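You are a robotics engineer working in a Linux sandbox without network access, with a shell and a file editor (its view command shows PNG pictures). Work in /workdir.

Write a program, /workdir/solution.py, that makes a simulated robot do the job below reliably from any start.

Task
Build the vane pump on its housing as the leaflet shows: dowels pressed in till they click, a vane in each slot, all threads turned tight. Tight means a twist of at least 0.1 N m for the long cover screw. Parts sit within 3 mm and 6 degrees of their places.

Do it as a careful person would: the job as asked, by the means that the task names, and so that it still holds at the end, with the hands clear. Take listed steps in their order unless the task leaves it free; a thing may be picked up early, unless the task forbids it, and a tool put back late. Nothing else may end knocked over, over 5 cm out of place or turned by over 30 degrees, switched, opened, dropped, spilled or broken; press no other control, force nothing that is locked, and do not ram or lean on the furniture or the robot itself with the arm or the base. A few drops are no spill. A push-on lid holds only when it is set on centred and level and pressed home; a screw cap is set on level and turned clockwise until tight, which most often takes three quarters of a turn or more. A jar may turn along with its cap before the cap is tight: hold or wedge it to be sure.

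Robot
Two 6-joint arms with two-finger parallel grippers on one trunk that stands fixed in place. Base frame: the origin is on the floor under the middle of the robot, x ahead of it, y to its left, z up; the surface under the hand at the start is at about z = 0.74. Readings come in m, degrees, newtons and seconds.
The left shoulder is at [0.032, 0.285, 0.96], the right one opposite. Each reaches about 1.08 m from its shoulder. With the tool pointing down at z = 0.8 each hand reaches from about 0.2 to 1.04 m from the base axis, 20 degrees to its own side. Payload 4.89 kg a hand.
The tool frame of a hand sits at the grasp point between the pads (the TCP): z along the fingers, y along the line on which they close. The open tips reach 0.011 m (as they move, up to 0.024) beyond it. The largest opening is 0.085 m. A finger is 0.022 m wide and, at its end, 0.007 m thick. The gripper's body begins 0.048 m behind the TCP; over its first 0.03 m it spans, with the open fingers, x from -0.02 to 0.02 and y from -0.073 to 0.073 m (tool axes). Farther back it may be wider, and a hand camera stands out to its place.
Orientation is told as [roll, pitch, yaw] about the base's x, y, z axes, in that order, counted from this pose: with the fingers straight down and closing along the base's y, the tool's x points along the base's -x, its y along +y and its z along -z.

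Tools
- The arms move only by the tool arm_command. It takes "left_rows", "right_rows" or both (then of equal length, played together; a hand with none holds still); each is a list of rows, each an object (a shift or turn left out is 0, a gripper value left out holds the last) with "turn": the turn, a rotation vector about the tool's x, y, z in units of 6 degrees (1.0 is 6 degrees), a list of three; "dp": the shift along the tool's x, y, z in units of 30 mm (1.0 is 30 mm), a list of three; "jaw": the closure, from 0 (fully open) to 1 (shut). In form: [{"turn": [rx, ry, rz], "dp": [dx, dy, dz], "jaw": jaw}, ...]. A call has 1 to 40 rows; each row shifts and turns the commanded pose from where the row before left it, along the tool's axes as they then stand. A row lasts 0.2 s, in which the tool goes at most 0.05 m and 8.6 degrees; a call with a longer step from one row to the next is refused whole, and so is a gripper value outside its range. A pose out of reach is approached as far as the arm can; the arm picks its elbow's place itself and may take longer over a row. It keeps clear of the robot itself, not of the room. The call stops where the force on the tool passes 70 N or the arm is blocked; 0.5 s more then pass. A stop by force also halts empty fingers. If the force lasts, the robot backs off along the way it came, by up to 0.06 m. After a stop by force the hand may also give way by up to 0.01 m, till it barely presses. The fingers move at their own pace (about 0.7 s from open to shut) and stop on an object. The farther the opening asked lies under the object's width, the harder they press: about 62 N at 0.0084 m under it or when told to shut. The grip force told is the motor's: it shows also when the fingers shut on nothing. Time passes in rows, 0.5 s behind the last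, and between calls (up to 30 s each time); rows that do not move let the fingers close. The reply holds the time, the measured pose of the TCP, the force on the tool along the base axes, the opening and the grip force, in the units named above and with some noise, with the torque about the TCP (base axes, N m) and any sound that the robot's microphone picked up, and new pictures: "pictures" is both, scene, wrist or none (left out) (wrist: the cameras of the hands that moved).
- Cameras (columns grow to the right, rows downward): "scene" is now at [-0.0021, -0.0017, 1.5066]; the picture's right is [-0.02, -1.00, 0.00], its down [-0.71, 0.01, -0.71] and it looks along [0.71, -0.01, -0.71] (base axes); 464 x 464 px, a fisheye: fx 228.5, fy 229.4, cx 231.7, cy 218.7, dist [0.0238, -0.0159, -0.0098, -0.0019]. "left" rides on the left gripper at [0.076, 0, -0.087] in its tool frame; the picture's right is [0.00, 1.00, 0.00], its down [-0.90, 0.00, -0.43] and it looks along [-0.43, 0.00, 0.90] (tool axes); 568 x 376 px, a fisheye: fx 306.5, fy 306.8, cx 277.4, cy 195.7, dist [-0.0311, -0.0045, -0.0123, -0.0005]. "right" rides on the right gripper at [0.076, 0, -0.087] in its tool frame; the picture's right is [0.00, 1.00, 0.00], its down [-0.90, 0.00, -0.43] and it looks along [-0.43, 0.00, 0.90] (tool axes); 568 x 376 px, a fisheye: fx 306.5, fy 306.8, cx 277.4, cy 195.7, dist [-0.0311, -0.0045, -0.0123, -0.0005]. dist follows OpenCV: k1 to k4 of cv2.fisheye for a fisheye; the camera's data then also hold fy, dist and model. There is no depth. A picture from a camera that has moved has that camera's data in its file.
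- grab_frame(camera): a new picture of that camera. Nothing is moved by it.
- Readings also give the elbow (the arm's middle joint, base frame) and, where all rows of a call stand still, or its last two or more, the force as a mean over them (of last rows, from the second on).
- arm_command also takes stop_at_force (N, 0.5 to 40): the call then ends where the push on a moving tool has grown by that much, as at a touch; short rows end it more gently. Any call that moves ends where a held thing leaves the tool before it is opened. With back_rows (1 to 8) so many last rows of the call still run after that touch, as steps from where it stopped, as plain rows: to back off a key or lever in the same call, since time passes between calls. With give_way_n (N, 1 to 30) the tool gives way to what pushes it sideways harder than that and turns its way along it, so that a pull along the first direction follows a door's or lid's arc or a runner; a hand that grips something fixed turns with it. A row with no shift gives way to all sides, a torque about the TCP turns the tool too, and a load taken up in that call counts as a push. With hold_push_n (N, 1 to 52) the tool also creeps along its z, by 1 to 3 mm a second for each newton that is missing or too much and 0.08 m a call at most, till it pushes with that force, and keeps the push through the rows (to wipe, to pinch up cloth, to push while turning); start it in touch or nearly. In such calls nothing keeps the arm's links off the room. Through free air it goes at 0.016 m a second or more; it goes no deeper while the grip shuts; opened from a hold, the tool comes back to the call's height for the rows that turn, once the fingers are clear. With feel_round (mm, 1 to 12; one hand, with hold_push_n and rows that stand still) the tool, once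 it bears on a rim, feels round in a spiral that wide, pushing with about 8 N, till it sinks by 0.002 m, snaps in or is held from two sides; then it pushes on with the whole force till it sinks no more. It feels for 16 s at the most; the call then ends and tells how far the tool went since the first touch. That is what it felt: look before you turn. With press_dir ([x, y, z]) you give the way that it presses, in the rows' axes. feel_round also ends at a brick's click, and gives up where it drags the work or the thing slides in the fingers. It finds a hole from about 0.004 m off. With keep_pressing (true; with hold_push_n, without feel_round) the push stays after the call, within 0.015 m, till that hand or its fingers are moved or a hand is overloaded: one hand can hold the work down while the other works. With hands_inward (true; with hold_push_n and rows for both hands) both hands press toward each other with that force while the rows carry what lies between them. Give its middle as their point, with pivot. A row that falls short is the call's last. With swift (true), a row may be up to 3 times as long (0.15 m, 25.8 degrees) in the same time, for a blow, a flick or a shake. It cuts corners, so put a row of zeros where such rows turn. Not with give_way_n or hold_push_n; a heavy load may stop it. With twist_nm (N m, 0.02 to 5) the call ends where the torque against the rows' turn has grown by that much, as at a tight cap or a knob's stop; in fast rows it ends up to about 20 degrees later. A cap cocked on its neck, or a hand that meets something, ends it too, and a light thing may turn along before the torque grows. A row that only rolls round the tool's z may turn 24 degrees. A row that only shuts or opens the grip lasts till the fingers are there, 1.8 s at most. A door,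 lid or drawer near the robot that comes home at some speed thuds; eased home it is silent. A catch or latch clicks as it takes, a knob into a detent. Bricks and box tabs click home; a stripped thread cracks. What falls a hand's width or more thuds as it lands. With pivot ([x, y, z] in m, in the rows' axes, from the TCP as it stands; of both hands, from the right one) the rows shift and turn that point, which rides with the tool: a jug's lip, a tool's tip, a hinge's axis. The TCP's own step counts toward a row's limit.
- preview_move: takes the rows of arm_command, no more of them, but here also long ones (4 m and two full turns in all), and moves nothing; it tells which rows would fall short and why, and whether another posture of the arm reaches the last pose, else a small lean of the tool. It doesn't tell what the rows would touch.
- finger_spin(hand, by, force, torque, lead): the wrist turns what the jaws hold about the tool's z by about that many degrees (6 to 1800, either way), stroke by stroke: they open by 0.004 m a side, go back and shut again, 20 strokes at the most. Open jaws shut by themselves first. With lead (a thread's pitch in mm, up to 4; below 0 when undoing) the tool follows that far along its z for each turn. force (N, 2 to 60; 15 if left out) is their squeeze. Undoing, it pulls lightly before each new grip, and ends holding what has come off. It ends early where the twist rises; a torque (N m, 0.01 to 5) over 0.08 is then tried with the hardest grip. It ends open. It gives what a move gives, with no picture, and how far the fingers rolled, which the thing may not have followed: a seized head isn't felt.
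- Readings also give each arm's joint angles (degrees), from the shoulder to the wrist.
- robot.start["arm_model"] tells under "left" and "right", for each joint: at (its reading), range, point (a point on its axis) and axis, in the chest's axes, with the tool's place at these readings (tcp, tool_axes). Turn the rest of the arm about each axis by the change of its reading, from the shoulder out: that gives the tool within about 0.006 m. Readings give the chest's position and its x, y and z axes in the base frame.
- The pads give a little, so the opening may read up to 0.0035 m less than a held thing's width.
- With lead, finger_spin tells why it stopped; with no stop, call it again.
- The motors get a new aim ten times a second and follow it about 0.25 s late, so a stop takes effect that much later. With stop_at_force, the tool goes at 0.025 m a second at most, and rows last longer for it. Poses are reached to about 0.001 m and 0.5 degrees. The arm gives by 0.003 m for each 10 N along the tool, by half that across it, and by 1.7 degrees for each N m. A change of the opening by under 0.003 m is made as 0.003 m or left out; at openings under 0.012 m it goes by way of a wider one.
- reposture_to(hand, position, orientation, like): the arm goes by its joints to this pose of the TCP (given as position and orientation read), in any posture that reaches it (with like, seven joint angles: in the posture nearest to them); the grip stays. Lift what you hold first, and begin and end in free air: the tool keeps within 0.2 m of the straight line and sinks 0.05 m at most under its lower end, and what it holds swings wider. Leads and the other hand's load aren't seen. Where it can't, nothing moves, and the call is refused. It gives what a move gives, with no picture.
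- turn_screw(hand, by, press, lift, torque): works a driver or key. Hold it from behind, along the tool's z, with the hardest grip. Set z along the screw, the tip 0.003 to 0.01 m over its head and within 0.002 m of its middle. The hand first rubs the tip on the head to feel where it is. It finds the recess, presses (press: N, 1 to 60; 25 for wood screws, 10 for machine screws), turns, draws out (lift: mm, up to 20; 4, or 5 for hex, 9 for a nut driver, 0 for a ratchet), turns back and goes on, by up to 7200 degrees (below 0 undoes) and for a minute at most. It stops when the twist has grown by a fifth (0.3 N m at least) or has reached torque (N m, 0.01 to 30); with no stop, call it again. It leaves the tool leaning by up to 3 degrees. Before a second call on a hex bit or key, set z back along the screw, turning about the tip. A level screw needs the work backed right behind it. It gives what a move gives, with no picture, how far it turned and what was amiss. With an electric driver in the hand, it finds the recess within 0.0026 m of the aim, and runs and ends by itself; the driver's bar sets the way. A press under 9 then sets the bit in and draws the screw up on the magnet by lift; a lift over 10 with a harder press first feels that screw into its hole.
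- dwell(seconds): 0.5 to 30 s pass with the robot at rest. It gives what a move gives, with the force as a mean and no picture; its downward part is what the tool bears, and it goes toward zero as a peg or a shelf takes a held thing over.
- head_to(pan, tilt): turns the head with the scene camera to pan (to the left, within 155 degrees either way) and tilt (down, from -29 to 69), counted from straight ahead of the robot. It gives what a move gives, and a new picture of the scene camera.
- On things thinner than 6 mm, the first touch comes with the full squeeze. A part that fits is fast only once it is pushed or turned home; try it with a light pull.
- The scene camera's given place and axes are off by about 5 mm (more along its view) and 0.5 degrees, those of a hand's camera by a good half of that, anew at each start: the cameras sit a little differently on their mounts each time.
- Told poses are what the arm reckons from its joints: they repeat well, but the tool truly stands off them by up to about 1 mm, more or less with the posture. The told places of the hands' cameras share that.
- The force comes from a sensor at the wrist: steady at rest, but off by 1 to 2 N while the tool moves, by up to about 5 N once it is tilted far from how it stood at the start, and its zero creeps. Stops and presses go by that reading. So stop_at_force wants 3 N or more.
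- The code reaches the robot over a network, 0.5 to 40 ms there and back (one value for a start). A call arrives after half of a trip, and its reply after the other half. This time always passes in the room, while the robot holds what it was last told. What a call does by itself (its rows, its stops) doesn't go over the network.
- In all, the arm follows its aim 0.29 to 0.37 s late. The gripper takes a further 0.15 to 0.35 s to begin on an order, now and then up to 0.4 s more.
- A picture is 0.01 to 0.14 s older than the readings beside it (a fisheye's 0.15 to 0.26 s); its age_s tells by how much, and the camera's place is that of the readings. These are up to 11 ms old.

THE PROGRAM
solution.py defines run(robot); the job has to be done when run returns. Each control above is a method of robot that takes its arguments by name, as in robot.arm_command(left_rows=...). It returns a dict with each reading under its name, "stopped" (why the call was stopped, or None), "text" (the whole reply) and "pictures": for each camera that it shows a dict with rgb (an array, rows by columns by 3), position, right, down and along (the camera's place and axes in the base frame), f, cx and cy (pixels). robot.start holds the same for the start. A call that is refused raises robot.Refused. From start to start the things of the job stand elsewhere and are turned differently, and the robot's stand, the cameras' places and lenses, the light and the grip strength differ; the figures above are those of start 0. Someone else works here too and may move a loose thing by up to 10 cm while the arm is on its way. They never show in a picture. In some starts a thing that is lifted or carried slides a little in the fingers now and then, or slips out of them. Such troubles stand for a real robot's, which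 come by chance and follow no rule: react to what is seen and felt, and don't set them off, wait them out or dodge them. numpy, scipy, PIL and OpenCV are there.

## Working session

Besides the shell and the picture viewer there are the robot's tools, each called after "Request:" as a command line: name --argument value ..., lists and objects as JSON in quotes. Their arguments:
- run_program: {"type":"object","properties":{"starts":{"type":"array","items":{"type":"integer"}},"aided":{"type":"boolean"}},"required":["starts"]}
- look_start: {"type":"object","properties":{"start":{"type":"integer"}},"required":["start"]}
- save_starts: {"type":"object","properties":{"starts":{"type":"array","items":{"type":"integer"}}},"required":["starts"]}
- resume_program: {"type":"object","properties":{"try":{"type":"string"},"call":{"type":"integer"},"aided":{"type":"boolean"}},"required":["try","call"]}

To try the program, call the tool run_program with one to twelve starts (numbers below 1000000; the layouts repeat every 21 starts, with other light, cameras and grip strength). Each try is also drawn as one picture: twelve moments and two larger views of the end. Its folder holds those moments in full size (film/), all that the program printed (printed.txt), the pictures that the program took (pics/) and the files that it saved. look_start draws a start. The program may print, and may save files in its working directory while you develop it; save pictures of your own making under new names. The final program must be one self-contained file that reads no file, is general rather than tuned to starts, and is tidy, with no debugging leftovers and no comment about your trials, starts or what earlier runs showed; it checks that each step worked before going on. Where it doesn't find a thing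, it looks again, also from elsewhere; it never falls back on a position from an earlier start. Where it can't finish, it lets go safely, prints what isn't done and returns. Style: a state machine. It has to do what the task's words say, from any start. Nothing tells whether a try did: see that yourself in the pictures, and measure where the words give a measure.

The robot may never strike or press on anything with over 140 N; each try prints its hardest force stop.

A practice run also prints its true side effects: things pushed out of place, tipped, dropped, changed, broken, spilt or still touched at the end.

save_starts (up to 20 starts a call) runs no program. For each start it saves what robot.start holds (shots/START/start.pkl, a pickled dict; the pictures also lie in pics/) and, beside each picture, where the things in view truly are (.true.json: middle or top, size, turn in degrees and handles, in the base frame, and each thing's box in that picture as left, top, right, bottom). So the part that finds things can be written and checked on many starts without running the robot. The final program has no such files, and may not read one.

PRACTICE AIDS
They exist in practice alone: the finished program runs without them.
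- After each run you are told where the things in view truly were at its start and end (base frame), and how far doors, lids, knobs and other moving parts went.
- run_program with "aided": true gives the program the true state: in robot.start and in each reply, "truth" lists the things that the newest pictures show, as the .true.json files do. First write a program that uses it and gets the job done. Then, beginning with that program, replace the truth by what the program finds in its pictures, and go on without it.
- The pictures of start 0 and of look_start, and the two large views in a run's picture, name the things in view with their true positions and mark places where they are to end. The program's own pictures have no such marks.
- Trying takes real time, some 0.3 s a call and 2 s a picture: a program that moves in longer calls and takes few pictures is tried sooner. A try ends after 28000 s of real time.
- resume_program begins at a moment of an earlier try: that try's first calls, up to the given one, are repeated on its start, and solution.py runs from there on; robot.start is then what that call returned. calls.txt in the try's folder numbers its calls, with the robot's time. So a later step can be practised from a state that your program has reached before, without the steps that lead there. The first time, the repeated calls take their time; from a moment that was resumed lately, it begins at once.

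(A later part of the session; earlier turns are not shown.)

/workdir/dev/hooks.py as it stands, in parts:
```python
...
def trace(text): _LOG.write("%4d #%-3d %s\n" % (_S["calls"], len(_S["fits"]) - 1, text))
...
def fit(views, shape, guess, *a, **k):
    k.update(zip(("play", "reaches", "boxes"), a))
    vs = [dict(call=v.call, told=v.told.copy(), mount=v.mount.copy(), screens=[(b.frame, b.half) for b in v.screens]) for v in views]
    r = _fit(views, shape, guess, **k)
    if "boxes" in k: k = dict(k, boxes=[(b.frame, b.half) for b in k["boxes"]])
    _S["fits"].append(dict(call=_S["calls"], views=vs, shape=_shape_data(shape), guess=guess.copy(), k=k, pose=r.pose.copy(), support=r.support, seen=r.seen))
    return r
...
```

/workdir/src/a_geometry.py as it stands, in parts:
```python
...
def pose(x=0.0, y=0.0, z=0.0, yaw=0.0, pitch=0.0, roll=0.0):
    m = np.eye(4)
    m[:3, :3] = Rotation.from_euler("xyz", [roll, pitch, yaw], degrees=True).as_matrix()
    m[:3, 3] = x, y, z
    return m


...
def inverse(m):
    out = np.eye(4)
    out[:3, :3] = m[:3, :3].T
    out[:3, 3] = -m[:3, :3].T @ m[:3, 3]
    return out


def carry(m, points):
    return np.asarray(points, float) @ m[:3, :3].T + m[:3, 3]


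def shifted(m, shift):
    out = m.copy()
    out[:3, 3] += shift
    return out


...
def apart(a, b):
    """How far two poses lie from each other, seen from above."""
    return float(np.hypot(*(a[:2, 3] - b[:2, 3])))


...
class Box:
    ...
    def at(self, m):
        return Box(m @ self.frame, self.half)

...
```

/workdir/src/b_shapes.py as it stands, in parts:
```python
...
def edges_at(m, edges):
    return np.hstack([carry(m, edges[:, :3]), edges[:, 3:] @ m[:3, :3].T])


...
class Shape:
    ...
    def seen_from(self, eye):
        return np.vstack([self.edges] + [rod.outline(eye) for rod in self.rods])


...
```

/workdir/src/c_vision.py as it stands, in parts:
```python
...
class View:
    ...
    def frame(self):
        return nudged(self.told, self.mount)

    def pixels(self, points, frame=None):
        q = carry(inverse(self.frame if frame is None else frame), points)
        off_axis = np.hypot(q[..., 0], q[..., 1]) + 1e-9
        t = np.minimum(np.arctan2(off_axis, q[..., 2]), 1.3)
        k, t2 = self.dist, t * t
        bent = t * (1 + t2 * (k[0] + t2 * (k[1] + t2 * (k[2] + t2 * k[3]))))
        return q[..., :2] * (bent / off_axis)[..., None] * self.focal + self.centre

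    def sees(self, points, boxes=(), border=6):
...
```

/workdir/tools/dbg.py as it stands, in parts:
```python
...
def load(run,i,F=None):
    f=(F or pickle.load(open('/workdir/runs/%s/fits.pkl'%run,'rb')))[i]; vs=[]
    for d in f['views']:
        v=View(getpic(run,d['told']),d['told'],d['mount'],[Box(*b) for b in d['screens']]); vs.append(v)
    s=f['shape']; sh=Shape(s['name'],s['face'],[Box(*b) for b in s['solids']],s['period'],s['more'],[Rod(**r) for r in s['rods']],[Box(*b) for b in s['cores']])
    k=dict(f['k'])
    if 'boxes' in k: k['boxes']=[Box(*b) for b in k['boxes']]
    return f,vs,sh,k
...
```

```bash
cd /workdir; cut -c1-170 runs/031_start0/log.txt | head -230
```

```text
   0 #-1  == survey  t=0 cpu=1
  28 #-1  == take_stock  t=36 cpu=1
  28 #-1     housing: 0.52 of [0.52 0.22 0.21]
  28 #0      lip seal: 0.70 of [0.7  0.26 0.25]
  28 #1      port plate: 0.72 of [0.72 0.63 0.4 ]
  28 #2      cam ring: 0.77 of [0.77 0.34 0.28]
  28 #3      rotor: 0.53 of [0.53 0.11 0.1 ]
  28 #4      cover: 0.69 of [0.69 0.52 0.44]
  28 #5      dowel rack: 0.77 of [0.77 0.35 0.31]
  28 #6      vane rack: 0.83 of [0.83 0.36 0.32]
  28 #7      screw rack: 0.77 of [0.77 0.31 0.29]
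  28 #8      driver votes 8.9 at 854 -368 [0.44]
  28 #8      housing (756.2 -256.2 740.0 y22.2 l0.0)
  28 #8      lip seal (980.5 442.3 740.0 y-0.0 l0.0)
  28 #8      port plate (737.5 355.1 740.0 y73.3 l0.0)
  28 #8      cam ring (747.9 -15.1 740.0 y147.5 l0.0)
  28 #8      rotor (716.3 132.2 740.0 y37.6 l0.0)
  28 #8      cover (839.0 140.7 740.0 y53.5 l0.0)
  28 #8      dowel rack (872.0 364.3 740.0 y89.9 l0.0)
  28 #8      vane rack (854.9 -120.7 740.0 y90.1 l0.0)
  28 #8      screw rack (865.5 -250.4 740.0 y90.2 l0.0)
  28 #8      driver's stand (847.3 -370.2 740.0 y0.0 l0.0)
  28 #8   == calibrate  t=36 cpu=30
  30 #9      locate port plate (737.9 356.1 736.9 y73.4 l0.1) moved [ 1.12 -0.07  0.13] sup 0.97 seen 1.00
  44 #18     left on port plate first [ 2.73  0.83 -3.78  0.02  0.44  0.11] support 0.9861111111111112 views 8
  51 #18     settle 5 miss 1.03 [ 0.47 -0.84  0.23  0.2  -0.   -0.12]
  52 #18     tips over [ 0.7   0.45 -0.33] [ 0.6 -0.2  0.1]
  53 #19     left mount [ 2.73  0.69 -3.47  0.02  0.44  0.11] level -0.33 (736.6 361.1 740.0 y73.5 l0.1) support 0.99
  53 #19        [-0.01 -0.01] [-0.03  0.05] [-0.08 -0.12] [0.01 0.1 ] [ 0.07 -0.01] [0.01 0.02] [0.04 0.02] [-0.06  0.03]
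  56 #20     locate cam ring (743.1 -11.7 744.5 y147.3 l0.1) moved [ 5.88 -0.33 -0.2 ] sup 0.85 seen 1.00
  70 #29     right on cam ring first [ 0.61 -0.36  4.5  -0.27  0.03  0.09] support 0.8317535545023697 views 8
  74 #29     settle 2 miss 0.73 [ 0.44  0.41 -0.57 -0.3   0.1   0.1 ]
  75 #29     tips over [-0.21 -0.41  0.67] [-0.3 -0.4  1.3]
  76 #30     right mount [ 0.63 -0.06  3.92 -0.27  0.03  0.09] level 0.67 (746.1 -9.6 740.0 y147.4 l0.1) support 0.82
  76 #30        [0.21 0.43] [0.16 0.45] [ 0.19 -0.08] [-0.31 -0.01] [-0.07 -0.03] [ 0.29 -0.03] [ 0.1  -0.11] [-0.08 -0.03]
  76 #30     housing (759.0 -254.9 740.0 y23.1 l0.0)
  76 #30     lip seal (978.5 449.2 740.0 y-0.0 l0.0)
  76 #30     port plate (735.7 361.5 740.0 y72.6 l0.0)
  76 #30     cam ring (746.2 -9.4 740.0 y149.0 l0.0)
  76 #30     rotor (715.8 138.4 740.0 y37.5 l0.0)
  76 #30     cover (837.6 147.4 740.0 y53.7 l0.0)
  76 #30     dowel rack (869.6 370.1 740.0 y91.2 l0.0)
  76 #30     vane rack (859.2 -119.1 740.0 y90.0 l0.0)
  76 #30     screw rack (869.0 -249.6 740.0 y90.0 l0.0)
  76 #30     driver's stand (849.0 -369.8 740.0 y0.0 l0.0)
  76 #30  == move_housing  t=148 cpu=37
  76 #30     spots [(745, 12, '(660.0 -90.0 740.0 y90.0 l0.0)'), (778, 28, '(680.0 -120.0 740.0 y90.0 l0.0)')]
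  78 #31     locate housing (760.1 -255.9 739.5 y22.0 l0.0) moved [ 0.6  -1.42 -1.07] sup 0.76 seen 0.94
  80 #32     locate housing (760.0 -255.8 739.3 y22.0 l0.0) moved [-0.04  0.1   0.02] sup 0.69 seen 0.86
  80 #32     settle 0 miss 0.17 [ 0.03 -0.05  0.18  0.1  -0.4  -0.17]
  82 #32     gripped housing opening 58.0 60.4 N off [-0.28 -0.   -0.22  0.   -0.4  -0.  ] F [-1.3  1.8 -0.4]
  88 #33     locate housing (660.8 -89.7 739.4 y89.5 l0.0) moved [ 0.32 -0.84 -0.48] sup 0.82 seen 0.90
  88 #33  == set_seal  t=176 cpu=38
  88 #33     plan left take (975.9 449.2 767.9 y-0.0 l6.0) put (658.7 -88.4 799.9 y-30.5 l6.0)
  91 #34     locate lip seal (979.0 448.9 740.0 y-0.0 l0.0) moved [ 0.55 -0.32  0.  ] sup 0.96 seen 1.00
  93 #35     locate lip seal (979.1 448.5 740.0 y0.0 l0.0) moved [ 0.13 -0.36  0.  ] sup 0.75 seen 1.00
  97 #35     settle 3 miss 0.72 [ 0.52 -0.43  0.16  0.1   0.1  -0.  ]
  99 #35     gripped lip seal opening 23.2 11.4 N off [ 0.28 -0.    0.69  0.    0.1  -0.  ] F [ 0.4  0.3 -0.1]
 100 #35  !! set_seal: no arm can bring the lip seal to its place
 100 #35  == recover  t=198 cpu=38
 104 #35  == survey  t=209 cpu=39
 131 #35  == take_stock  t=243 cpu=39
 131 #35     housing: 0.50 of [0.5 0.2 0.2]
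 131 #36     lip seal: 0.86 of [0.86 0.27 0.27]
 131 #37     port plate: 0.82 of [0.82 0.63 0.42]
 131 #38     cam ring: 0.79 of [0.79 0.39 0.34]
 131 #39     rotor: 0.58 of [0.58 0.1  0.09]
 131 #40     cover: 0.74 of [0.74 0.69 0.45]
 131 #41     dowel rack: 0.83 of [0.83 0.33 0.31]
 131 #42     vane rack: 0.84 of [0.84 0.37 0.32]
 131 #43     screw rack: 0.77 of [0.77 0.41 0.31]
 131 #44     driver votes 6.6 at 858 -368 [0.46]
 131 #44     housing (660.1 -89.6 740.0 y89.5 l0.0)
 131 #44     lip seal (799.7 279.2 740.0 y-0.0 l0.0)
 131 #44     port plate (736.5 361.1 740.0 y73.4 l0.0)
 131 #44     cam ring (745.3 -9.9 740.0 y147.5 l0.0)
 131 #44     rotor (715.8 137.9 740.0 y36.9 l0.0)
 131 #44     cover (837.8 146.9 740.0 y53.5 l0.0)
 131 #44     dowel rack (869.6 370.1 740.0 y89.9 l0.0)
 131 #44     vane rack (858.6 -119.7 740.0 y89.9 l0.0)
 131 #44     screw rack (869.2 -249.4 740.0 y89.9 l0.0)
 131 #44     driver's stand (848.3 -368.7 740.0 y0.0 l0.0)
 131 #44  == set_seal  t=243 cpu=66
 131 #44     plan left take (799.7 279.2 766.8 y-0.0 l0.0) put (660.1 -89.6 798.8 y-30.5 l0.0)
 133 #45     locate lip seal (799.5 279.3 740.0 y-0.0 l0.0) moved [-0.16  0.06 -0.  ] sup 0.94 seen 1.00
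 135 #46     locate lip seal (799.9 279.4 740.0 y-0.0 l0.0) moved [0.37 0.13 0.  ] sup 0.89 seen 1.00
 136 #46     settle 0 miss 0.46 [-0.4  -0.28 -0.4   0.    0.1  -0.  ]
 138 #46     gripped lip seal opening 23.2 10.0 N off [-0.5 -0.  -0.8  0.   0.1 -0. ] F [-0.2 -0.4 -0.6]
 141 #47     pump [ 0.11 -1.    0.21] sup 0.81 seen 0.96
 141 #48     in hand lip seal [-0.51  0.03 -0.05  0.01 -0.2   0.  ] 0.67 0.92
 143 #49     in hand lip seal [-0.47  0.03 -0.05  0.01 -0.28  0.  ] 0.55 0.92
 150 #49     settle 5 miss 0.49 [-0.51  0.23 -0.6   0.2   0.1   0.2 ]
 151 #49     over [ 0.29  0.04  8.   -0.2   0.1  -0.2 ] F [0.  0.2 0.2] open 23.2
 153 #49  == press_seal  t=305 cpu=66
 155 #49     ?? MOVED lip seal by [-0.  0.  8.] at [0.661, -0.089, 0.778] yaw 133.0 tilt 2
 155 #50     pump [ 0.19 -0.09 -0.02] sup 0.79 seen 0.96
 155 #51     seal [0.15 0.29 7.49 0.   0.   0.  ] 0.94
 157 #51     settle 0 miss 0.60 [-0.48  0.16  0.4  -0.1  -0.2   0.01]
 158 #51     tips over [ 0.25 -0.19 -0.1 ] [0.1 0.1 0.6]
 161 #51     settle 0 miss 0.41 [-0.12 -0.4   0.4  -0.1  -0.2   0.  ]
 162 #51     tips over [ 0.23 -0.83  7.3 ] [ 1.  -0.3 -0.4]
 163 #51        [arm_command] stopped in row 8 (left hand): it sank and bears again, or is held from two sides; the commanded pose is now the measured one the left tool w
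 166 #51     tips over [-0.25  0.65 -0.4 ] [1.9 0.1 2.1]
 167 #51  == set_dowel  t=340 cpu=67
 167 #51     plan left take (870.6 324.1 792.6 y11.2 l0.0) put (677.4 -55.4 807.6 y-20.3 l0.0)
 169 #52     locate dowel rack (869.8 370.1 740.2 y90.1 l0.0) moved [-0.01 -0.2  -1.09] sup 0.99 seen 0.97
 171 #53     locate dowel (870.2 323.8 753.0 y90.1 l0.0) moved [-0.31 -0.24  0.  ] sup 0.78 seen 0.86
 172 #53     settle 0 miss 0.50 [-0.57  0.19  0.38  0.1   0.2   0.11]
 174 #53     gripped dowel opening 8.0 61.9 N off [-0.29  0.    0.28  0.    0.2   0.  ] F [ 0.3  0.3 -0.5]
 177 #54     pump [ 0.87 -0.62  0.06] sup 0.82 seen 0.96
 177 #55     in hand dowel [-0.54  0.1  -0.04 -0.02  0.11 -0.  ] 0.61 0.33
 179 #56     in hand dowel [-0.47  0.02 -0.03 -0.03  0.03 -0.  ] 0.57 0.33
 180 #56     settle 0 miss 0.05 [-0.14  0.05  0.2  -0.    0.2   0.24]
 181 #56     over [ 0.08 -0.44  8.1   0.2   0.03 -0.24] F [ 0.8 -0.5  0.7] open 8.0
 183 #56     over [-0.33 -0.02  6.   -0.   -0.   -0.24] F [0.6 0.6 2.4] open 8.0
 185 #56     over [-0.37 -0.    4.9  -0.1  -0.02 -0.24] F [0.6 0.4 2.9] open 8.0
 187 #56  == press_dowel  t=375 cpu=67
 189 #56     settle 0 miss 0.49 [ 0.48 -0.39  0.6  -0.1  -0.3   0.25]
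 190 #56     tips over [-0.45 -0.2   5.1 ] [ 0.5 -0.3  0.4]
 191 #56        push [ 0.4  0.3 -0.2] [-0.1 -0.8  5.4]
 192 #56        push [ 1.1 -0.4 -0.5] [ 0.8  0.  10.7]
 193 #56        push [ 0.9 -0.5 -0.5] [ 0.8 -0.2 15.9]
 194 #56        push [ 0.9 -0.7 -0.6] [ 0.7 -0.3 21.5]
 195 #56        push [ 0.3 -0.9 -0.7] [ 0.6 -0.6 26.5]
 196 #56        [arm_command] None heard: snap
 196 #56        push [-0.1  0.4 -4.7] [-0.1 -0.3 26.5]
 198 #56  == set_dowel  t=393 cpu=67
 198 #56     plan left take (869.9 358.1 792.6 y10.1 l0.0) put (645.7 -122.4 807.6 y-35.3 l0.0)
 200 #57     locate dowel rack (870.0 370.0 740.2 y90.1 l0.0) moved [-0.16 -0.15 -0.05] sup 0.96 seen 0.96
 202 #58     locate dowel (870.1 358.0 753.0 y90.1 l0.0) moved [ 0.02 -0.13  0.  ] sup 0.76 seen 0.86
 203 #58     settle 1 miss 0.37 [-0.04  0.41  0.48  0.1   0.2   0.17]
 205 #58     gripped dowel opening 8.0 62.0 N off [-0.41  0.    0.88  0.    0.2   0.  ] F [ 0.5  0.2 -0.2]
 208 #59     pump [0.18 0.47 0.11] sup 0.83 seen 0.91
 208 #60     in hand dowel [-0.34  0.04 -0.03 -0.03  0.24 -0.  ] 0.59 0.32
 210 #61     in hand dowel [ 0.15  0.01  0.02 -0.01 -0.19 -0.  ] 0.50 0.32
 212 #61     settle 1 miss 0.24 [-0.28 -0.24 -0.4  -0.2   0.1   0.35]
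 213 #61     over [ 0.08 -0.09  7.9   0.13 -0.18 -0.35] F [-0.3  0.3  4.8] open 8.0
 215 #61     over [-0.27 -0.4   5.3   0.2   0.03 -0.35] F [0.4 0.1 2.2] open 8.0
 216 #61        [arm_command] None heard: snap
 217 #61     over [-0.23 -0.53  0.1  -0.2  -0.03 -0.35] F [ 0.6 -0.1  0. ] open 8.0
 219 #61  == set_plate  t=429 cpu=68
 219 #61     plan left take (736.5 361.1 761.7 y73.4 l0.0) put (661.4 -88.2 795.7 y-90.2 l0.0)
 221 #62     locate port plate (736.7 361.2 740.1 y73.4 l0.0) moved [ 0.12 -0.09 -0.04] sup 1.00 seen 1.00
 223 #63     locate port plate (736.4 361.5 740.2 y73.4 l0.0) moved [0.23 0.35 0.01] sup 0.98 seen 1.00
 224 #63     settle 0 miss 0.30 [ 0.28  0.22  0.17 -0.1  -0.3   0.  ]
 226 #63     gripped port plate opening 58.0 61.9 N off [ 0.37  0.   -0.43 -0.   -0.3   0.  ] F [-0.3  0.9  0.4]
 229 #64     pump [-0.17  0.14  0.04] sup 0.77 seen 0.81
 229 #65     in hand port plate [ 0.05  0.13 -0.21 -0.03 -0.52  0.01] 0.88 0.90
 231 #66     in hand port plate [ 0.08  0.1  -0.18 -0.01 -0.63 -0.08] 0.89 0.90
 232 #66     settle 0 miss 0.22 [0.04 0.19 0.4  0.   0.2  0.08]
 233 #66     over [ 0.08  0.25  0.2  -0.1   0.2  -0.08] F [ 0.8 -0.5 -2.4] open 58.0
 237 #67     pump [-0.19 -0.25 -0.04] sup 0.85 seen 0.87
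 237 #67  == set_ring  t=463 cpu=68
 237 #67     plan left take (745.3 -9.9 763.9 y-32.5 l0.0) put (661.5 -88.6 805.9 y-90.2 l0.0)
 239 #68     locate cam ring (746.6 -9.5 740.2 y147.4 l0.0) moved [-0.86 -1.06 -0.07] sup 0.94 seen 1.00
 241 #69     locate cam ring (746.5 -9.5 740.4 y147.5 l0.0) moved [0.11 0.09 0.06] sup 0.99 seen 1.00
 242 #69     settle 1 miss 0.52 [-0.09  0.5  -1.23  0.   -0.1   0.11]
 244 #69     gripped cam ring opening 58.0 62.1 N off [-0.18  0.   -1.13  0.   -0.1   0.  ] F [-0.5  1.2 -0.2]
 247 #70     pump [-0.06  0.08  0.06] sup 0.90 seen 0.78
 247 #71     in hand cam ring [-0.45  0.09 -0.32 -0.03 -0.36 -0.06] 0.84 0.91
 249 #72     in hand cam ring [-0.43  0.15 -0.29 -0.02 -0.39 -0.01] 0.83 0.91
 253 #72     settle 3 miss 0.43 [-0.16 -0.48 -0.3  -0.2  -0.    0.01]
 254 #72     over [ 0.44 -0.12  0.1   0.    0.   -0.01] F [-0.3  0.6 -3. ] open 58.0
 258 #73     pump [ 0.08  0.05 -0.04] sup 0.85 seen 0.83
 258 #73  == set_rotor  t=499 cpu=69
 258 #73     plan left take (715.8 137.9 804.9 y-3.1 l0.0) put (661.3 -88.6 827.9 y-10.1 l0.0)
 260 #74     locate rotor (715.0 137.5 740.0 y37.8 l0.0) moved [-0.9   0.2   0.93] sup 0.93 seen 0.99
 262 #75     locate rotor (715.3 137.9 740.0 y37.7 l0.0) moved [ 0.52  0.12 -0.11] sup 0.96 seen 0.79
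 263 #75     settle 0 miss 0.11 [-0.05  0.07 -0.08 -0.1   0.1   0.13]
 265 #75     gripped rotor opening 11.6 49.7 N off [ 0.14 -0.   -0.08 -0.    0.2   0.  ] F [0.1 0.2 0.4]
 268 #76     pump [ 0.24 -0.36  0.06] sup 0.89 seen 0.76
 268 #77     in hand rotor [-0.12  0.06 -0.02  0.01 -0.08 -0.07] 0.80 0.38
 270 #78     in hand rotor [-0.15 -0.06 -0.03  0.01  0.05 -0.03] 0.84 0.38
 273 #78     settle 2 miss 0.39 [ 0.1   0.21  0.6  -0.1   0.1  -0.07]
 274 #78     over [ 0.21  0.06 -0.1   0.14  0.01  0.07] F [-0.5  0.3  1.4] open 11.6
 278 #79     pump [-0.06  0.03 -0.05] sup 0.89 seen 0.79
 278 #80     rotor [ 0.25  0.13  0.01 -0.    0.    0.45] 0.99
 278 #80  == set_vane  t=530 cpu=69
 278 #80     plan right take (836.2 -79.1 781.5 y-0.0 l0.0) put (646.3 -97.3 829.5 y30.3 l0.0)
 281 #81     locate vane rack (859.1 -119.4 739.9 y90.0 l0.0) moved [-0.32  0.13 -0.01] sup 0.85 seen 0.80
 283 #82     locate vane (838.7 -80.0 744.0 y-179.6 l0.0) moved [0.41 0.57 0.42] sup 0.93 seen 0.52
 286 #82     settle 2 miss 0.51 [ 0.51  0.09 -0.39  0.1   0.    0.21]
 288 #82     gripped vane opening 4.8 58.8 N off [-0.19  0.    0.11  0.    0.1   0.  ] F [ 0.  -0.4  0. ]
 291 #83     pump [-0.05  0.54 -0.09] sup 0.85 seen 0.77
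 291 #84     in hand vane [-0.77 -0.   -0.05 -0.    0.03  0.  ] 0.67 0.05
 291 #85     rotor [-0.18 -0.1  -0.02  0.   -0.    0.11] 0.97
 293 #86     in hand vane [0. 0. 0. 0. 0. 0.] 0.00 0.05
 296 #86     settle 2 miss 0.04 [-0.08 -0.05 -0.    0.    0.1  -0.26]
 297 #86     over [-0.28  0.19  9.3   0.   -0.1   0.26] F [-1.   0.1  0.9] open 4.8
 299 #86  == set_vane  t=566 cpu=70
 299 #86     plan right take (836.1 -119.4 781.5 y-0.0 l0.0) put (645.5 -79.5 829.5 y-29.7 l0.0)
 301 #87     locate vane rack (859.1 -120.0 739.8 y90.0 l0.0) moved [-0.63  0.05  0.03] sup 0.87 seen 0.80
 303 #88     locate vane (839.1 -120.2 744.0 y-179.7 l0.0) moved [-0.05  0.13  0.24] sup 0.62 seen 0.54
 303 #88     settle 0 miss 0.23 [-0.19 -0.23 -0.49 -0.1   0.1   0.15]
 305 #88     gripped vane opening 4.8 58.9 N off [-0.09 -0.   -0.19 -0.    0.1   0.  ] F [-0.7  0.4  1. ]
 308 #88     ?? HELD vane off(tool) [-0.5  0.6 -0.2] tilt 3 dyaw -0
 308 #89     pump [-0.1  -0.23  0.11] sup 0.84 seen 0.78
 308 #90     in hand vane [0. 0. 0. 0. 0. 0.] 0.00 0.05
 308 #91     rotor [-0.01  0.07 -0.02 -0.   -0.    0.32] 0.95
 310 #91     ?? HELD vane off(tool) [-0.6  0.7  0.1] tilt 2 dyaw 0
 310 #92     in hand vane [0. 0. 0. 0. 0. 0.] 0.00 0.05
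 311 #92     settle 0 miss 0.18 [ 0.12  0.16 -0.2   0.2   0.1   0.07]
 312 #92     over [-0.08 -0.17  8.8   0.2  -0.1  -0.07] F [-0.8  0.6  1.4] open 4.8
 314 #92  == set_vane  t=586 cpu=70
 314 #92     plan right take (836.1 -160.0 781.5 y0.0 l0.0) put (661.6 -106.4 829.5 y90.8 l0.0)
 316 #93     locate vane rack (859.3 -120.3 739.8 y90.1 l0.0) moved [-0.23 -0.2   0.09] sup 0.91 seen 0.80
 318 #94     locate vane (838.9 -160.3 744.0 y-179.7 l0.0) moved [ 0.45 -0.02  0.19] sup 0.73 seen 0.54
 319 #94     settle 0 miss 0.45 [ 0.38 -0.1   0.01  0.1   0.1   0.19]
 321 #94     gripped vane opening 4.8 58.7 N off [ 0.18 -0.   -0.29  0.    0.1   0.  ] F [-0.4 -0.2  1.3]
 324 #94     ?? HELD vane off(tool) [-1.1 -0.4  0. ] tilt 2 dyaw 0
 324 #95     pump [ 0.2   0.39 -0.31] sup 0.73 seen 0.84
 324 #96     in hand vane [0. 0. 0. 0. 0. 0.] 0.00 0.05
 324 #97     rotor [ 0.3  -0.18  0.01  0.    0.   -0.14] 0.98
 326 #97     ?? HELD vane off(tool) [-1.  -0.1 -0.2] tilt 2 dyaw -0
 326 #98     in hand vane [0. 0. 0. 0. 0. 0.] 0.00 0.05
 330 #98     settle 3 miss 0.24 [-0.23  0.01  0.1  -0.1  -0.    0.11]
 331 #98     over [-0.33  0.03  8.8  -0.1   0.   -0.11] F [ 0.2 -0.7  0.4] open 4.8
 333 #98  == set_vane  t=616 cpu=71
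 333 #98     plan right take (876.2 -80.2 781.5 y0.1 l0.0) put (661.2 -70.2 829.5 y-89.7 l0.0)
 335 #99     locate vane rack (858.9 -120.0 739.8 y90.0 l0.0) moved [ 0.23  0.38 -0.09] sup 0.79 seen 1.00
 337 #100    locate vane (878.6 -80.0 744.0 y180.0 l0.0) moved [ 0.3  -0.01 -0.05] sup 0.93 seen 0.54
 338 #100    settle 0 miss 0.10 [-0.12  0.02  0.21 -0.1   0.1  -0.23]
 340 #100    gripped vane opening 4.8 58.6 N off [ 0.58 -0.    0.11 -0.    0.2  -0.  ] F [ 0.6 -0.1  1.3]
 343 #101    pump [-0.5   0.15  0.31] sup 0.75 seen 0.83
 343 #102    in hand vane [0. 0. 0. 0. 0. 0.] 0.00 0.05
 343 #103    rotor [-0.    0.58 -0.03 -0.   -0.   -0.78] 0.94
 345 #104    in hand vane [0. 0. 0. 0. 0. 0.] 0.00 0.05
 352 #104    settle 5 miss 0.96 [ 0.76 -0.42  0.5   0.1   0.1   0.04]
 353 #104    over [ 0.73  0.38  8.59  0.1  -0.1  -0.04] F [-1.   0.1  0.9] open 4.8
 355 #104 == set_vane  t=652 cpu=71
```

```bash
cd /workdir; grep -n "MOST_STATES" -B3 -A8 src/h_job.py | head -50; cut -c1-170 runs/031_start0/log.txt | tail -n +275 | head -130
```

```text
9-SURVEY = ((756, 400, 0), (756, 240, 0), (756, 80, 0), (870, 80, -14), (870, 240, -14), (870, 400, -14))  # x, y, pitch
10-SURVEY_SHIFTS = ((0, 0), (-50, 70), (-70, -60))
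11-PATIENCE = 6  # setbacks in a row
12:MOST_STATES = 160  # the whole job takes about 50
13-
14-
15-class Job(Workplace):
16-    """The state machine. Each state does one step, checks it and names the next."""
17-
18-    def __init__(self, robot):
19-        super().__init__(robot)
20-        self.surveys = 0
--
26-        for count in itertools.count():
27-            if state is None:
28-                break
29:            if count >= MOST_STATES:
30-                state = "give_up"
31-            snapshot(self, state)  # dev
32-            try:
33-                state = getattr(self, state)()
34-            except (Setback, self.robot.Refused) as setback:
35-                print(f"{state}: {setback}")
36-                trace(f"!! {state}: {setback}")  # dev
37-                self.setbacks += 1
 443 #127    settle 5 miss 1.30 [-0.71  1.   -0.6   0.   -0.1   0.19]
 444 #127    over [ 0.49 -0.29  5.8  -0.1  -0.02 -0.19] F [-0.2 -0.1  0. ] open 10.4
 446 #127 == set_screw  t=814 cpu=73
 446 #127    plan right take (869.3 -270.1 810.6 y10.2 l0.0) put (665.6 -125.4 840.6 y55.3 l0.0)
 448 #128    locate screw rack (869.5 -250.2 740.0 y90.2 l0.0) moved [-0.05 -0.26 -0.04] sup 0.83 seen 0.95
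 450 #129    locate screw (869.5 -270.2 744.0 y90.2 l0.0) moved [-0.04  0.11  0.  ] sup 0.59 seen 0.56
 451 #129    settle 0 miss 0.20 [ 0.01 -0.29  0.31 -0.2  -0.    0.28]
 453 #129    gripped screw opening 10.8 61.6 N off [ 0.21 -0.    0.01 -0.    0.1   0.  ] F [-0.6 -0.1  1.1]
 456 #130    pump [ 0.32  0.1  -0.07] sup 0.73 seen 0.75
 456 #131    in hand screw [-0.94  0.11 -0.05 -0.06 -0.06 -0.  ] 0.46 0.78
 458 #131    ?? HELD screw off(tool) [0.  0.4 0.3] tilt 2 dyaw -0
 458 #132    in hand screw [-0.02  0.24 -0.01 -0.14  0.2  -0.  ] 0.52 0.79
 463 #132    settle 4 miss 0.18 [ 0.24 -0.01  0.1   0.1  -0.1  -0.18]
 464 #132    over [ 0.08  0.09  5.8  -0.12  0.08  0.18] F [0.8 0.4 0.8] open 10.4
 466 #132 == tighten  t=850 cpu=74
 466 #132    plan right take (849.0 -369.8 948.6 y0.0 l0.0) put (657.2 -51.1 1030.6 y15.2 l0.0)
 468 #133    locate driver's stand (844.5 -369.2 740.0 y0.2 l0.0) moved [-4.45  0.61  0.21] sup 0.58 seen 0.53
 470 #134    locate driver (845.3 -369.0 746.0 y3.4 l0.0) moved [0.79 0.23 3.18] sup 0.27 seen 0.71
 470 #134 !! tighten: the driver is not where it was
 470 #134 == recover  t=855 cpu=74
 470 #134 == survey  t=855 cpu=74
 497 #134 == take_stock  t=888 cpu=75
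 497 #134    pump: 0.61 of [0.61 0.19 0.1 ]
 497 #135    dowel rack: 0.90 of [0.9  0.32 0.31]
 497 #136    vane rack: 0.84 of [0.84 0.43 0.35]
 497 #137    screw rack: 0.83 of [0.83 0.34 0.3 ]
 497 #138    driver votes 8.9 at 862 -372 [0.47]
 497 #138    pump (660.7 -88.0 740.0 y90.0 l0.0)
 497 #138    dowel rack (868.9 369.9 740.0 y90.0 l0.0)
 497 #138    vane rack (858.5 -119.3 740.0 y90.1 l0.0)
 497 #138    screw rack (869.0 -249.0 740.0 y89.8 l0.0)
 497 #138    driver's stand (849.3 -368.2 740.0 y0.0 l0.0)
 497 #138 == tighten  t=888 cpu=92
 497 #138    plan right take (844.5 -369.2 948.6 y0.2 l0.0) put (656.7 -51.0 1030.6 y15.0 l0.0)
 499 #139    locate driver's stand (849.0 -370.0 740.0 y-0.2 l0.0) moved [ 4.47 -0.8  -0.42] sup 0.73 seen 0.48
 501 #140    locate driver (849.2 -371.7 746.0 y-1.7 l0.0) moved [ 0.17 -1.69 -1.47] sup 0.78 seen 0.71
 502 #140    settle 0 miss 0.41 [ 0.27  0.29 -0.39 -0.1  -0.1   0.03]
 504 #140    gripped driver opening 42.4 61.8 N off [ 0.27  0.    0.01 -0.   -0.1   0.  ] F [-0.5  0.2  0.4]
 507 #141    pump [-0.3  -0.52 -0.18] sup 0.72 seen 0.84
 507 #142    in hand driver [ 0.38 -0.54 -0.04 -0.36  0.18 -0.17] 0.66 1.00
 509 #143    in hand driver [ 0.34 -0.37 -0.01 -0.1   0.16 -0.1 ] 0.52 1.00
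 510 #143    settle 0 miss 0.56 [ 0.2  -0.19 -0.    0.1  -0.1  -0.01]
 511 #143       [turn_screw] the twist has grown heard: click | turned: 0.0
 511 #143    over [-0.47 -0.77 -2.49 -0.29 -0.5   1.21] F [ 0.3 -0.1 -5.8] open 42.0
 512 #143 == tighten  t=953 cpu=93
 514 #144    pump [0.12 0.93 0.27] sup 0.71 seen 0.77
 514 #145    in hand driver [ 0.47 -0.32 -0.06 -0.25  0.12 -0.16] 0.73 1.00
 516 #146    in hand driver [ 0.36 -0.33 -0.04 -0.15  0.11 -0.11] 0.73 1.00
 517 #146    settle 0 miss 0.18 [-0.44  0.55 -0.5   0.2   0.1   0.16]
 518 #146       [turn_screw] the twist has grown heard: click | turned: 0.0
 518 #146    over [ 0.46 -1.   -1.5   0.   -0.3   1.24] F [ 0.1  0.9 -3.1] open 42.0
 519 #146 == finish  t=990 cpu=93
 521 #147    in hand driver [ 0.53 -0.29 -0.05 -0.2   0.06 -0.13] 0.82 1.00
 521 #148    locate driver's stand (849.1 -369.5 740.0 y-0.3 l0.0) moved [ 0.12  0.54 -0.13] sup 0.94 seen 0.54
 522 #148    settle 0 miss 0.20 [-0.16 -0.23  0.3  -0.1   0.   -0.23]
 524 #148    over [ 0.36 -0.18  0.1  -0.1  -0.    0.23] F [-0.1  0.1  2. ] open 42.0
 527 #148 == done  t=1011 cpu=93
```

View /workdir/runs/031_start7/film.png

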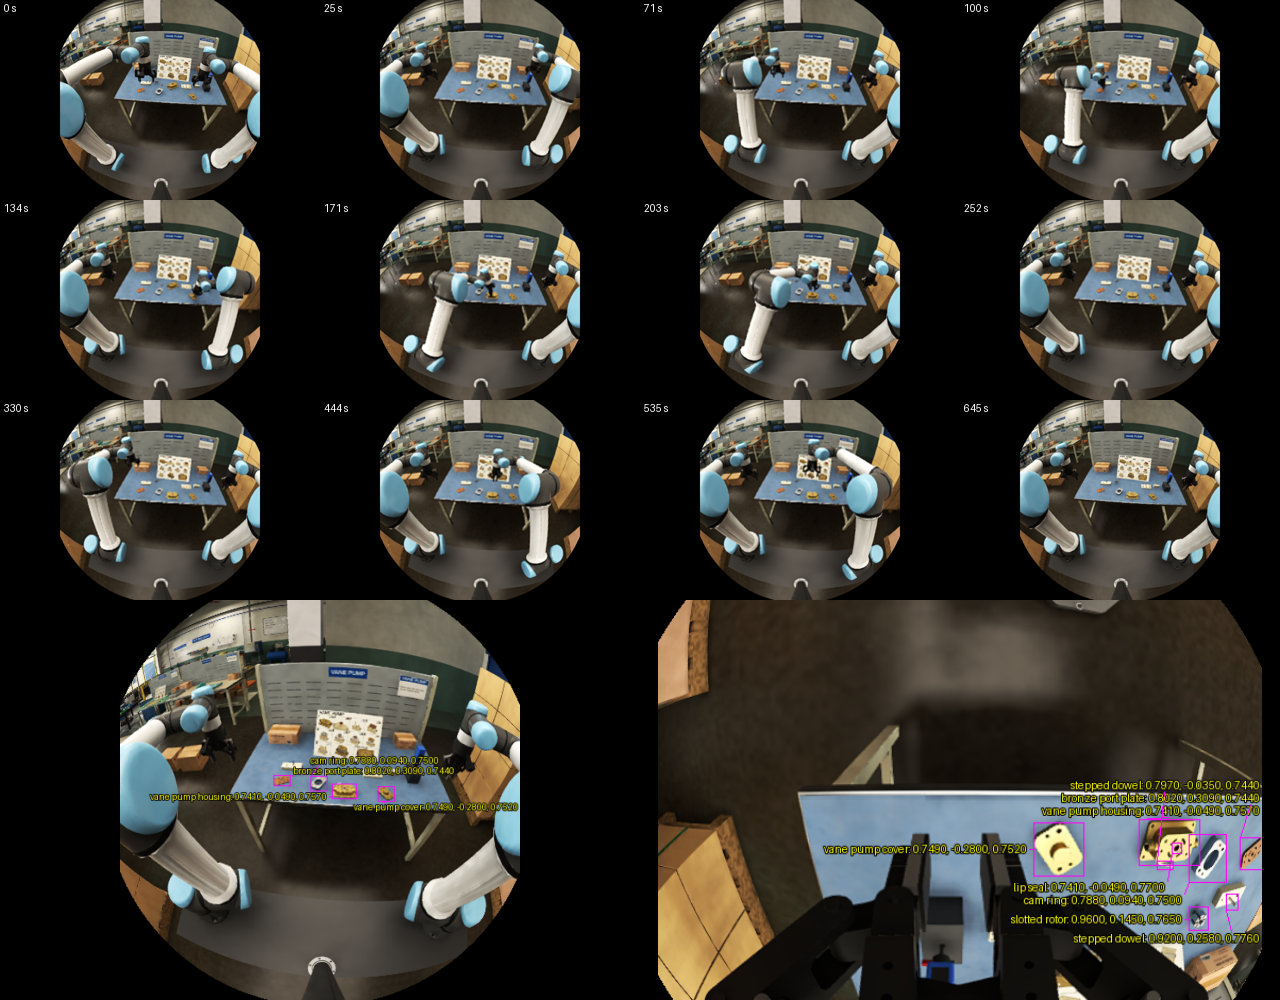

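```bash
cd /workdir; grep -E "locate|mount|!!|first" runs/031_start3/log.txt | cut -c1-150 | head -24; cd tools; python dbg.py 031_start3 31 41 51 52 W=420 C=2 && python - <<'E'
import cv2,numpy as np
a=cv2.imread('/workdir/view/a.png'); print(a.shape)
E
```

```text
  30 #9      locate cam ring (677.2 287.1 739.7 y22.2 l0.1) moved [-1.03  0.64  1.28] sup 0.69 seen 1.00
  44 #18     left on cam ring first [ 1.33 -1.09 -3.07  0.13  0.39  0.03] support 0.6534360189573459 views 8
  48 #19     left mount [ 1.31 -1.32 -2.5   0.14  0.39  0.02] level -0.63 (674.9 290.3 740.0 y22.6 l0.0) support 0.66
  51 #20     locate cover (684.5 -139.6 743.1 y156.9 l0.1) moved [1.2  0.27 0.41] sup 0.80 seen 1.00
  65 #29     right on cover first [-3.22 -1.73  1.65 -0.12  0.28  0.  ] support 0.7817679558011049 views 8
  69 #30     right mount [-3.22 -1.87  1.94 -0.12  0.28 -0.  ] level -0.33 (685.0 -141.0 740.0 y157.1 l0.2) support 0.78
  72 #31     locate housing (808.4 34.3 739.7 y125.3 l0.0) moved [-1.17  1.05  0.69] sup 0.49 seen 0.93
  72 #31  !! move_housing: the housing is not where it was
 101 #41     locate housing (808.5 34.7 739.8 y125.7 l0.0) moved [0.17 1.25 0.61] sup 0.41 seen 0.93
 101 #41  !! move_housing: the housing is not where it was
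 130 #51     locate housing (808.1 34.3 739.7 y125.3 l0.0) moved [0.15 1.21 0.24] sup 0.52 seen 0.94
 132 #52     locate housing (808.2 34.1 739.8 y125.2 l0.0) moved [-0.21  0.07 -0.07] sup 0.33 seen 0.88
 132 #52  !! move_housing: the housing is not where it was
 161 #62     locate housing (808.1 34.0 739.7 y125.2 l0.0) moved [0.18 1.47 0.17] sup 0.53 seen 0.94
 163 #63     locate housing (808.0 34.0 739.7 y125.2 l0.0) moved [ 0.04  0.19 -0.09] sup 0.33 seen 0.87
 163 #63  !! move_housing: the housing is not where it was
 192 #73     locate housing (808.4 34.1 739.7 y125.4 l0.0) moved [-0.14  0.98  0.26] sup 0.58 seen 0.94
 194 #74     locate housing (808.1 34.1 739.7 y125.3 l0.0) moved [ 0.17  0.27 -0.07] sup 0.33 seen 0.88
 194 #74  !! move_housing: the housing is not where it was
 223 #84     locate housing (808.1 34.5 739.7 y125.3 l0.0) moved [0.19 1.27 0.23] sup 0.52 seen 0.93
 225 #85     locate housing (808.3 34.0 739.7 y125.2 l0.0) moved [-0.54  0.16 -0.1 ] sup 0.37 seen 0.87
 225 #85  !! move_housing: the housing is not where it was
 254 #95     locate housing (808.7 34.3 739.7 y125.2 l0.0) moved [-0.42  1.49  0.07] sup 0.56 seen 0.93
 256 #96     locate housing (808.4 34.0 739.6 y125.4 l0.0) moved [-0.02  0.42  0.2 ] sup 0.37 seen 0.88
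(840, 840, 3)
```

View /workdir/view/a.png

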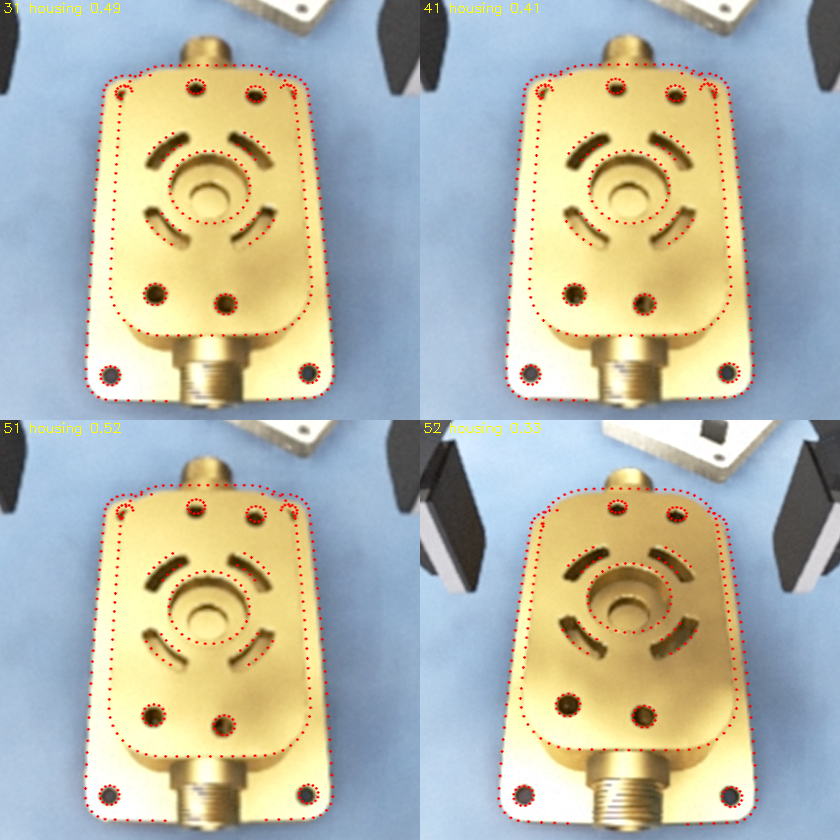

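```bash
cd /workdir/tools; cat > t20.py <<'E'
from dbg import *
import collections
rng=np.random.default_rng(0)
def sup(v,sh,m,boxes,reach,tol):
    own=sh.seen_from(carry(inverse(m),v.frame[:3,3])); e=edges_at(m,own); seen=v.sees(e[:,:3],[c.at(m) for c in sh.cores]+list(boxes))
    if seen.sum()<6: return 0
    uv,n,f=v.trace(e[seen],reach); miss=((v.pixels(e[seen][:,:3])-uv)*n).sum(1)
    return (f&(np.abs(miss)<tol)).mean()
R=collections.defaultdict(list)
for s in (0,2,3,4,6,7,8):
    run='031_start%d'%s; F=pickle.load(open('/workdir/runs/%s/fits.pkl'%run,'rb'))
    for i,f in enumerate(F):
        if len(f['views'])!=1 or f['k'].get('pivot') is not None or i<31: continue
        if s in(3,7) and i>80: continue
        f,vs,sh,k=load(run,i,F); v=vs[0]; b=k.get('boxes',())
        a=rng.uniform(0,6.28); g=shifted(f['pose'],rng.uniform(12,40)*np.array([np.cos(a),np.sin(a),0]))@pose(yaw=rng.uniform(-20,20))
        bad=fit(vs,sh,g,**k).pose
        R[sh.name].append([s,f['support']]+[sup(v,sh,m,b,r,t) if m is not bad or apart(bad,f['pose'])>3 else 0 for m in (f['pose'],bad) for r,t in ((1.5,.7),(2,1.3),(2.5,1.6))])
np.set_printoptions(precision=2,suppress=True,linewidth=200)
for n,r in R.items():
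    r=np.array(r); print('%-15s %3d'%(n,len(r)),'min',r[:,2:5].min(0),'p10',np.percentile(r[:,2:5],10,axis=0),'| bad p90',np.percentile(r[:,5:],90,axis=0),'max',r[:,5:].max(0))
E
time python t20.py
```

```text
housing          54 min [0.33 0.49 0.62] p10 [0.5  0.7  0.77] | bad p90 [0.12 0.16 0.19] max [0.16 0.22 0.24]
lip seal         20 min [0.57 0.92 0.98] p10 [0.84 0.98 1.  ] | bad p90 [0.15 0.23 0.23] max [0.23 0.28 0.28]
dowel rack       11 min [0.69 0.95 1.  ] p10 [0.71 0.96 1.  ] | bad p90 [0.12 0.15 0.18] max [0.36 0.39 0.39]
dowel            15 min [0. 0. 0.] p10 [0. 0. 0.] | bad p90 [0.12 0.17 0.18] max [0.28 0.29 0.29]
port plate       10 min [0.85 0.98 1.  ] p10 [0.88 0.99 1.  ] | bad p90 [0.08 0.1  0.12] max [0.08 0.11 0.13]
pump             86 min [0.49 0.75 0.78] p10 [0.7  0.82 0.83] | bad p90 [0.17 0.26 0.29] max [0.35 0.44 0.46]
cam ring         12 min [0.65 0.9  0.98] p10 [0.69 0.92 0.99] | bad p90 [0.1  0.12 0.14] max [0.11 0.13 0.16]
rotor            45 min [0.13 0.18 0.22] p10 [0.75 0.95 0.97] | bad p90 [0.21 0.28 0.3 ] max [0.25 0.32 0.36]
vane rack        30 min [0.79 0.91 0.95] p10 [0.9  0.96 0.97] | bad p90 [0.09 0.12 0.13] max [0.56 0.57 0.57]
vane             30 min [0.62 0.8  0.9 ] p10 [0.74 0.9  0.92] | bad p90 [0.23 0.22 0.22] max [0.46 0.58 0.62]
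cover            12 min [0. 0. 0.] p10 [0.75 0.86 0.87] | bad p90 [0.09 0.12 0.13] max [0.13 0.15 0.16]
screw rack       10 min [0.77 0.86 0.89] p10 [0.79 0.91 0.96] | bad p90 [0.37 0.39 0.36] max [0.58 0.63 0.63]
screw            10 min [0.5  0.66 0.64] p10 [0.54 0.66 0.68] | bad p90 [0.12 0.15 0.15] max [0.14 0.23 0.25]
driver's stand   12 min [0.55 0.59 0.62] p10 [0.6  0.64 0.64] | bad p90 [0.35 0.41 0.41] max [0.38 0.44 0.53]
driver            7 min [0.28 0.31 0.32] p10 [0.41 0.48 0.54] | bad p90 [0.21 0.22 0.22] max [0.21 0.23 0.23]
real	0m14.718s
user	0m14.276s
sys	0m0.124s
```

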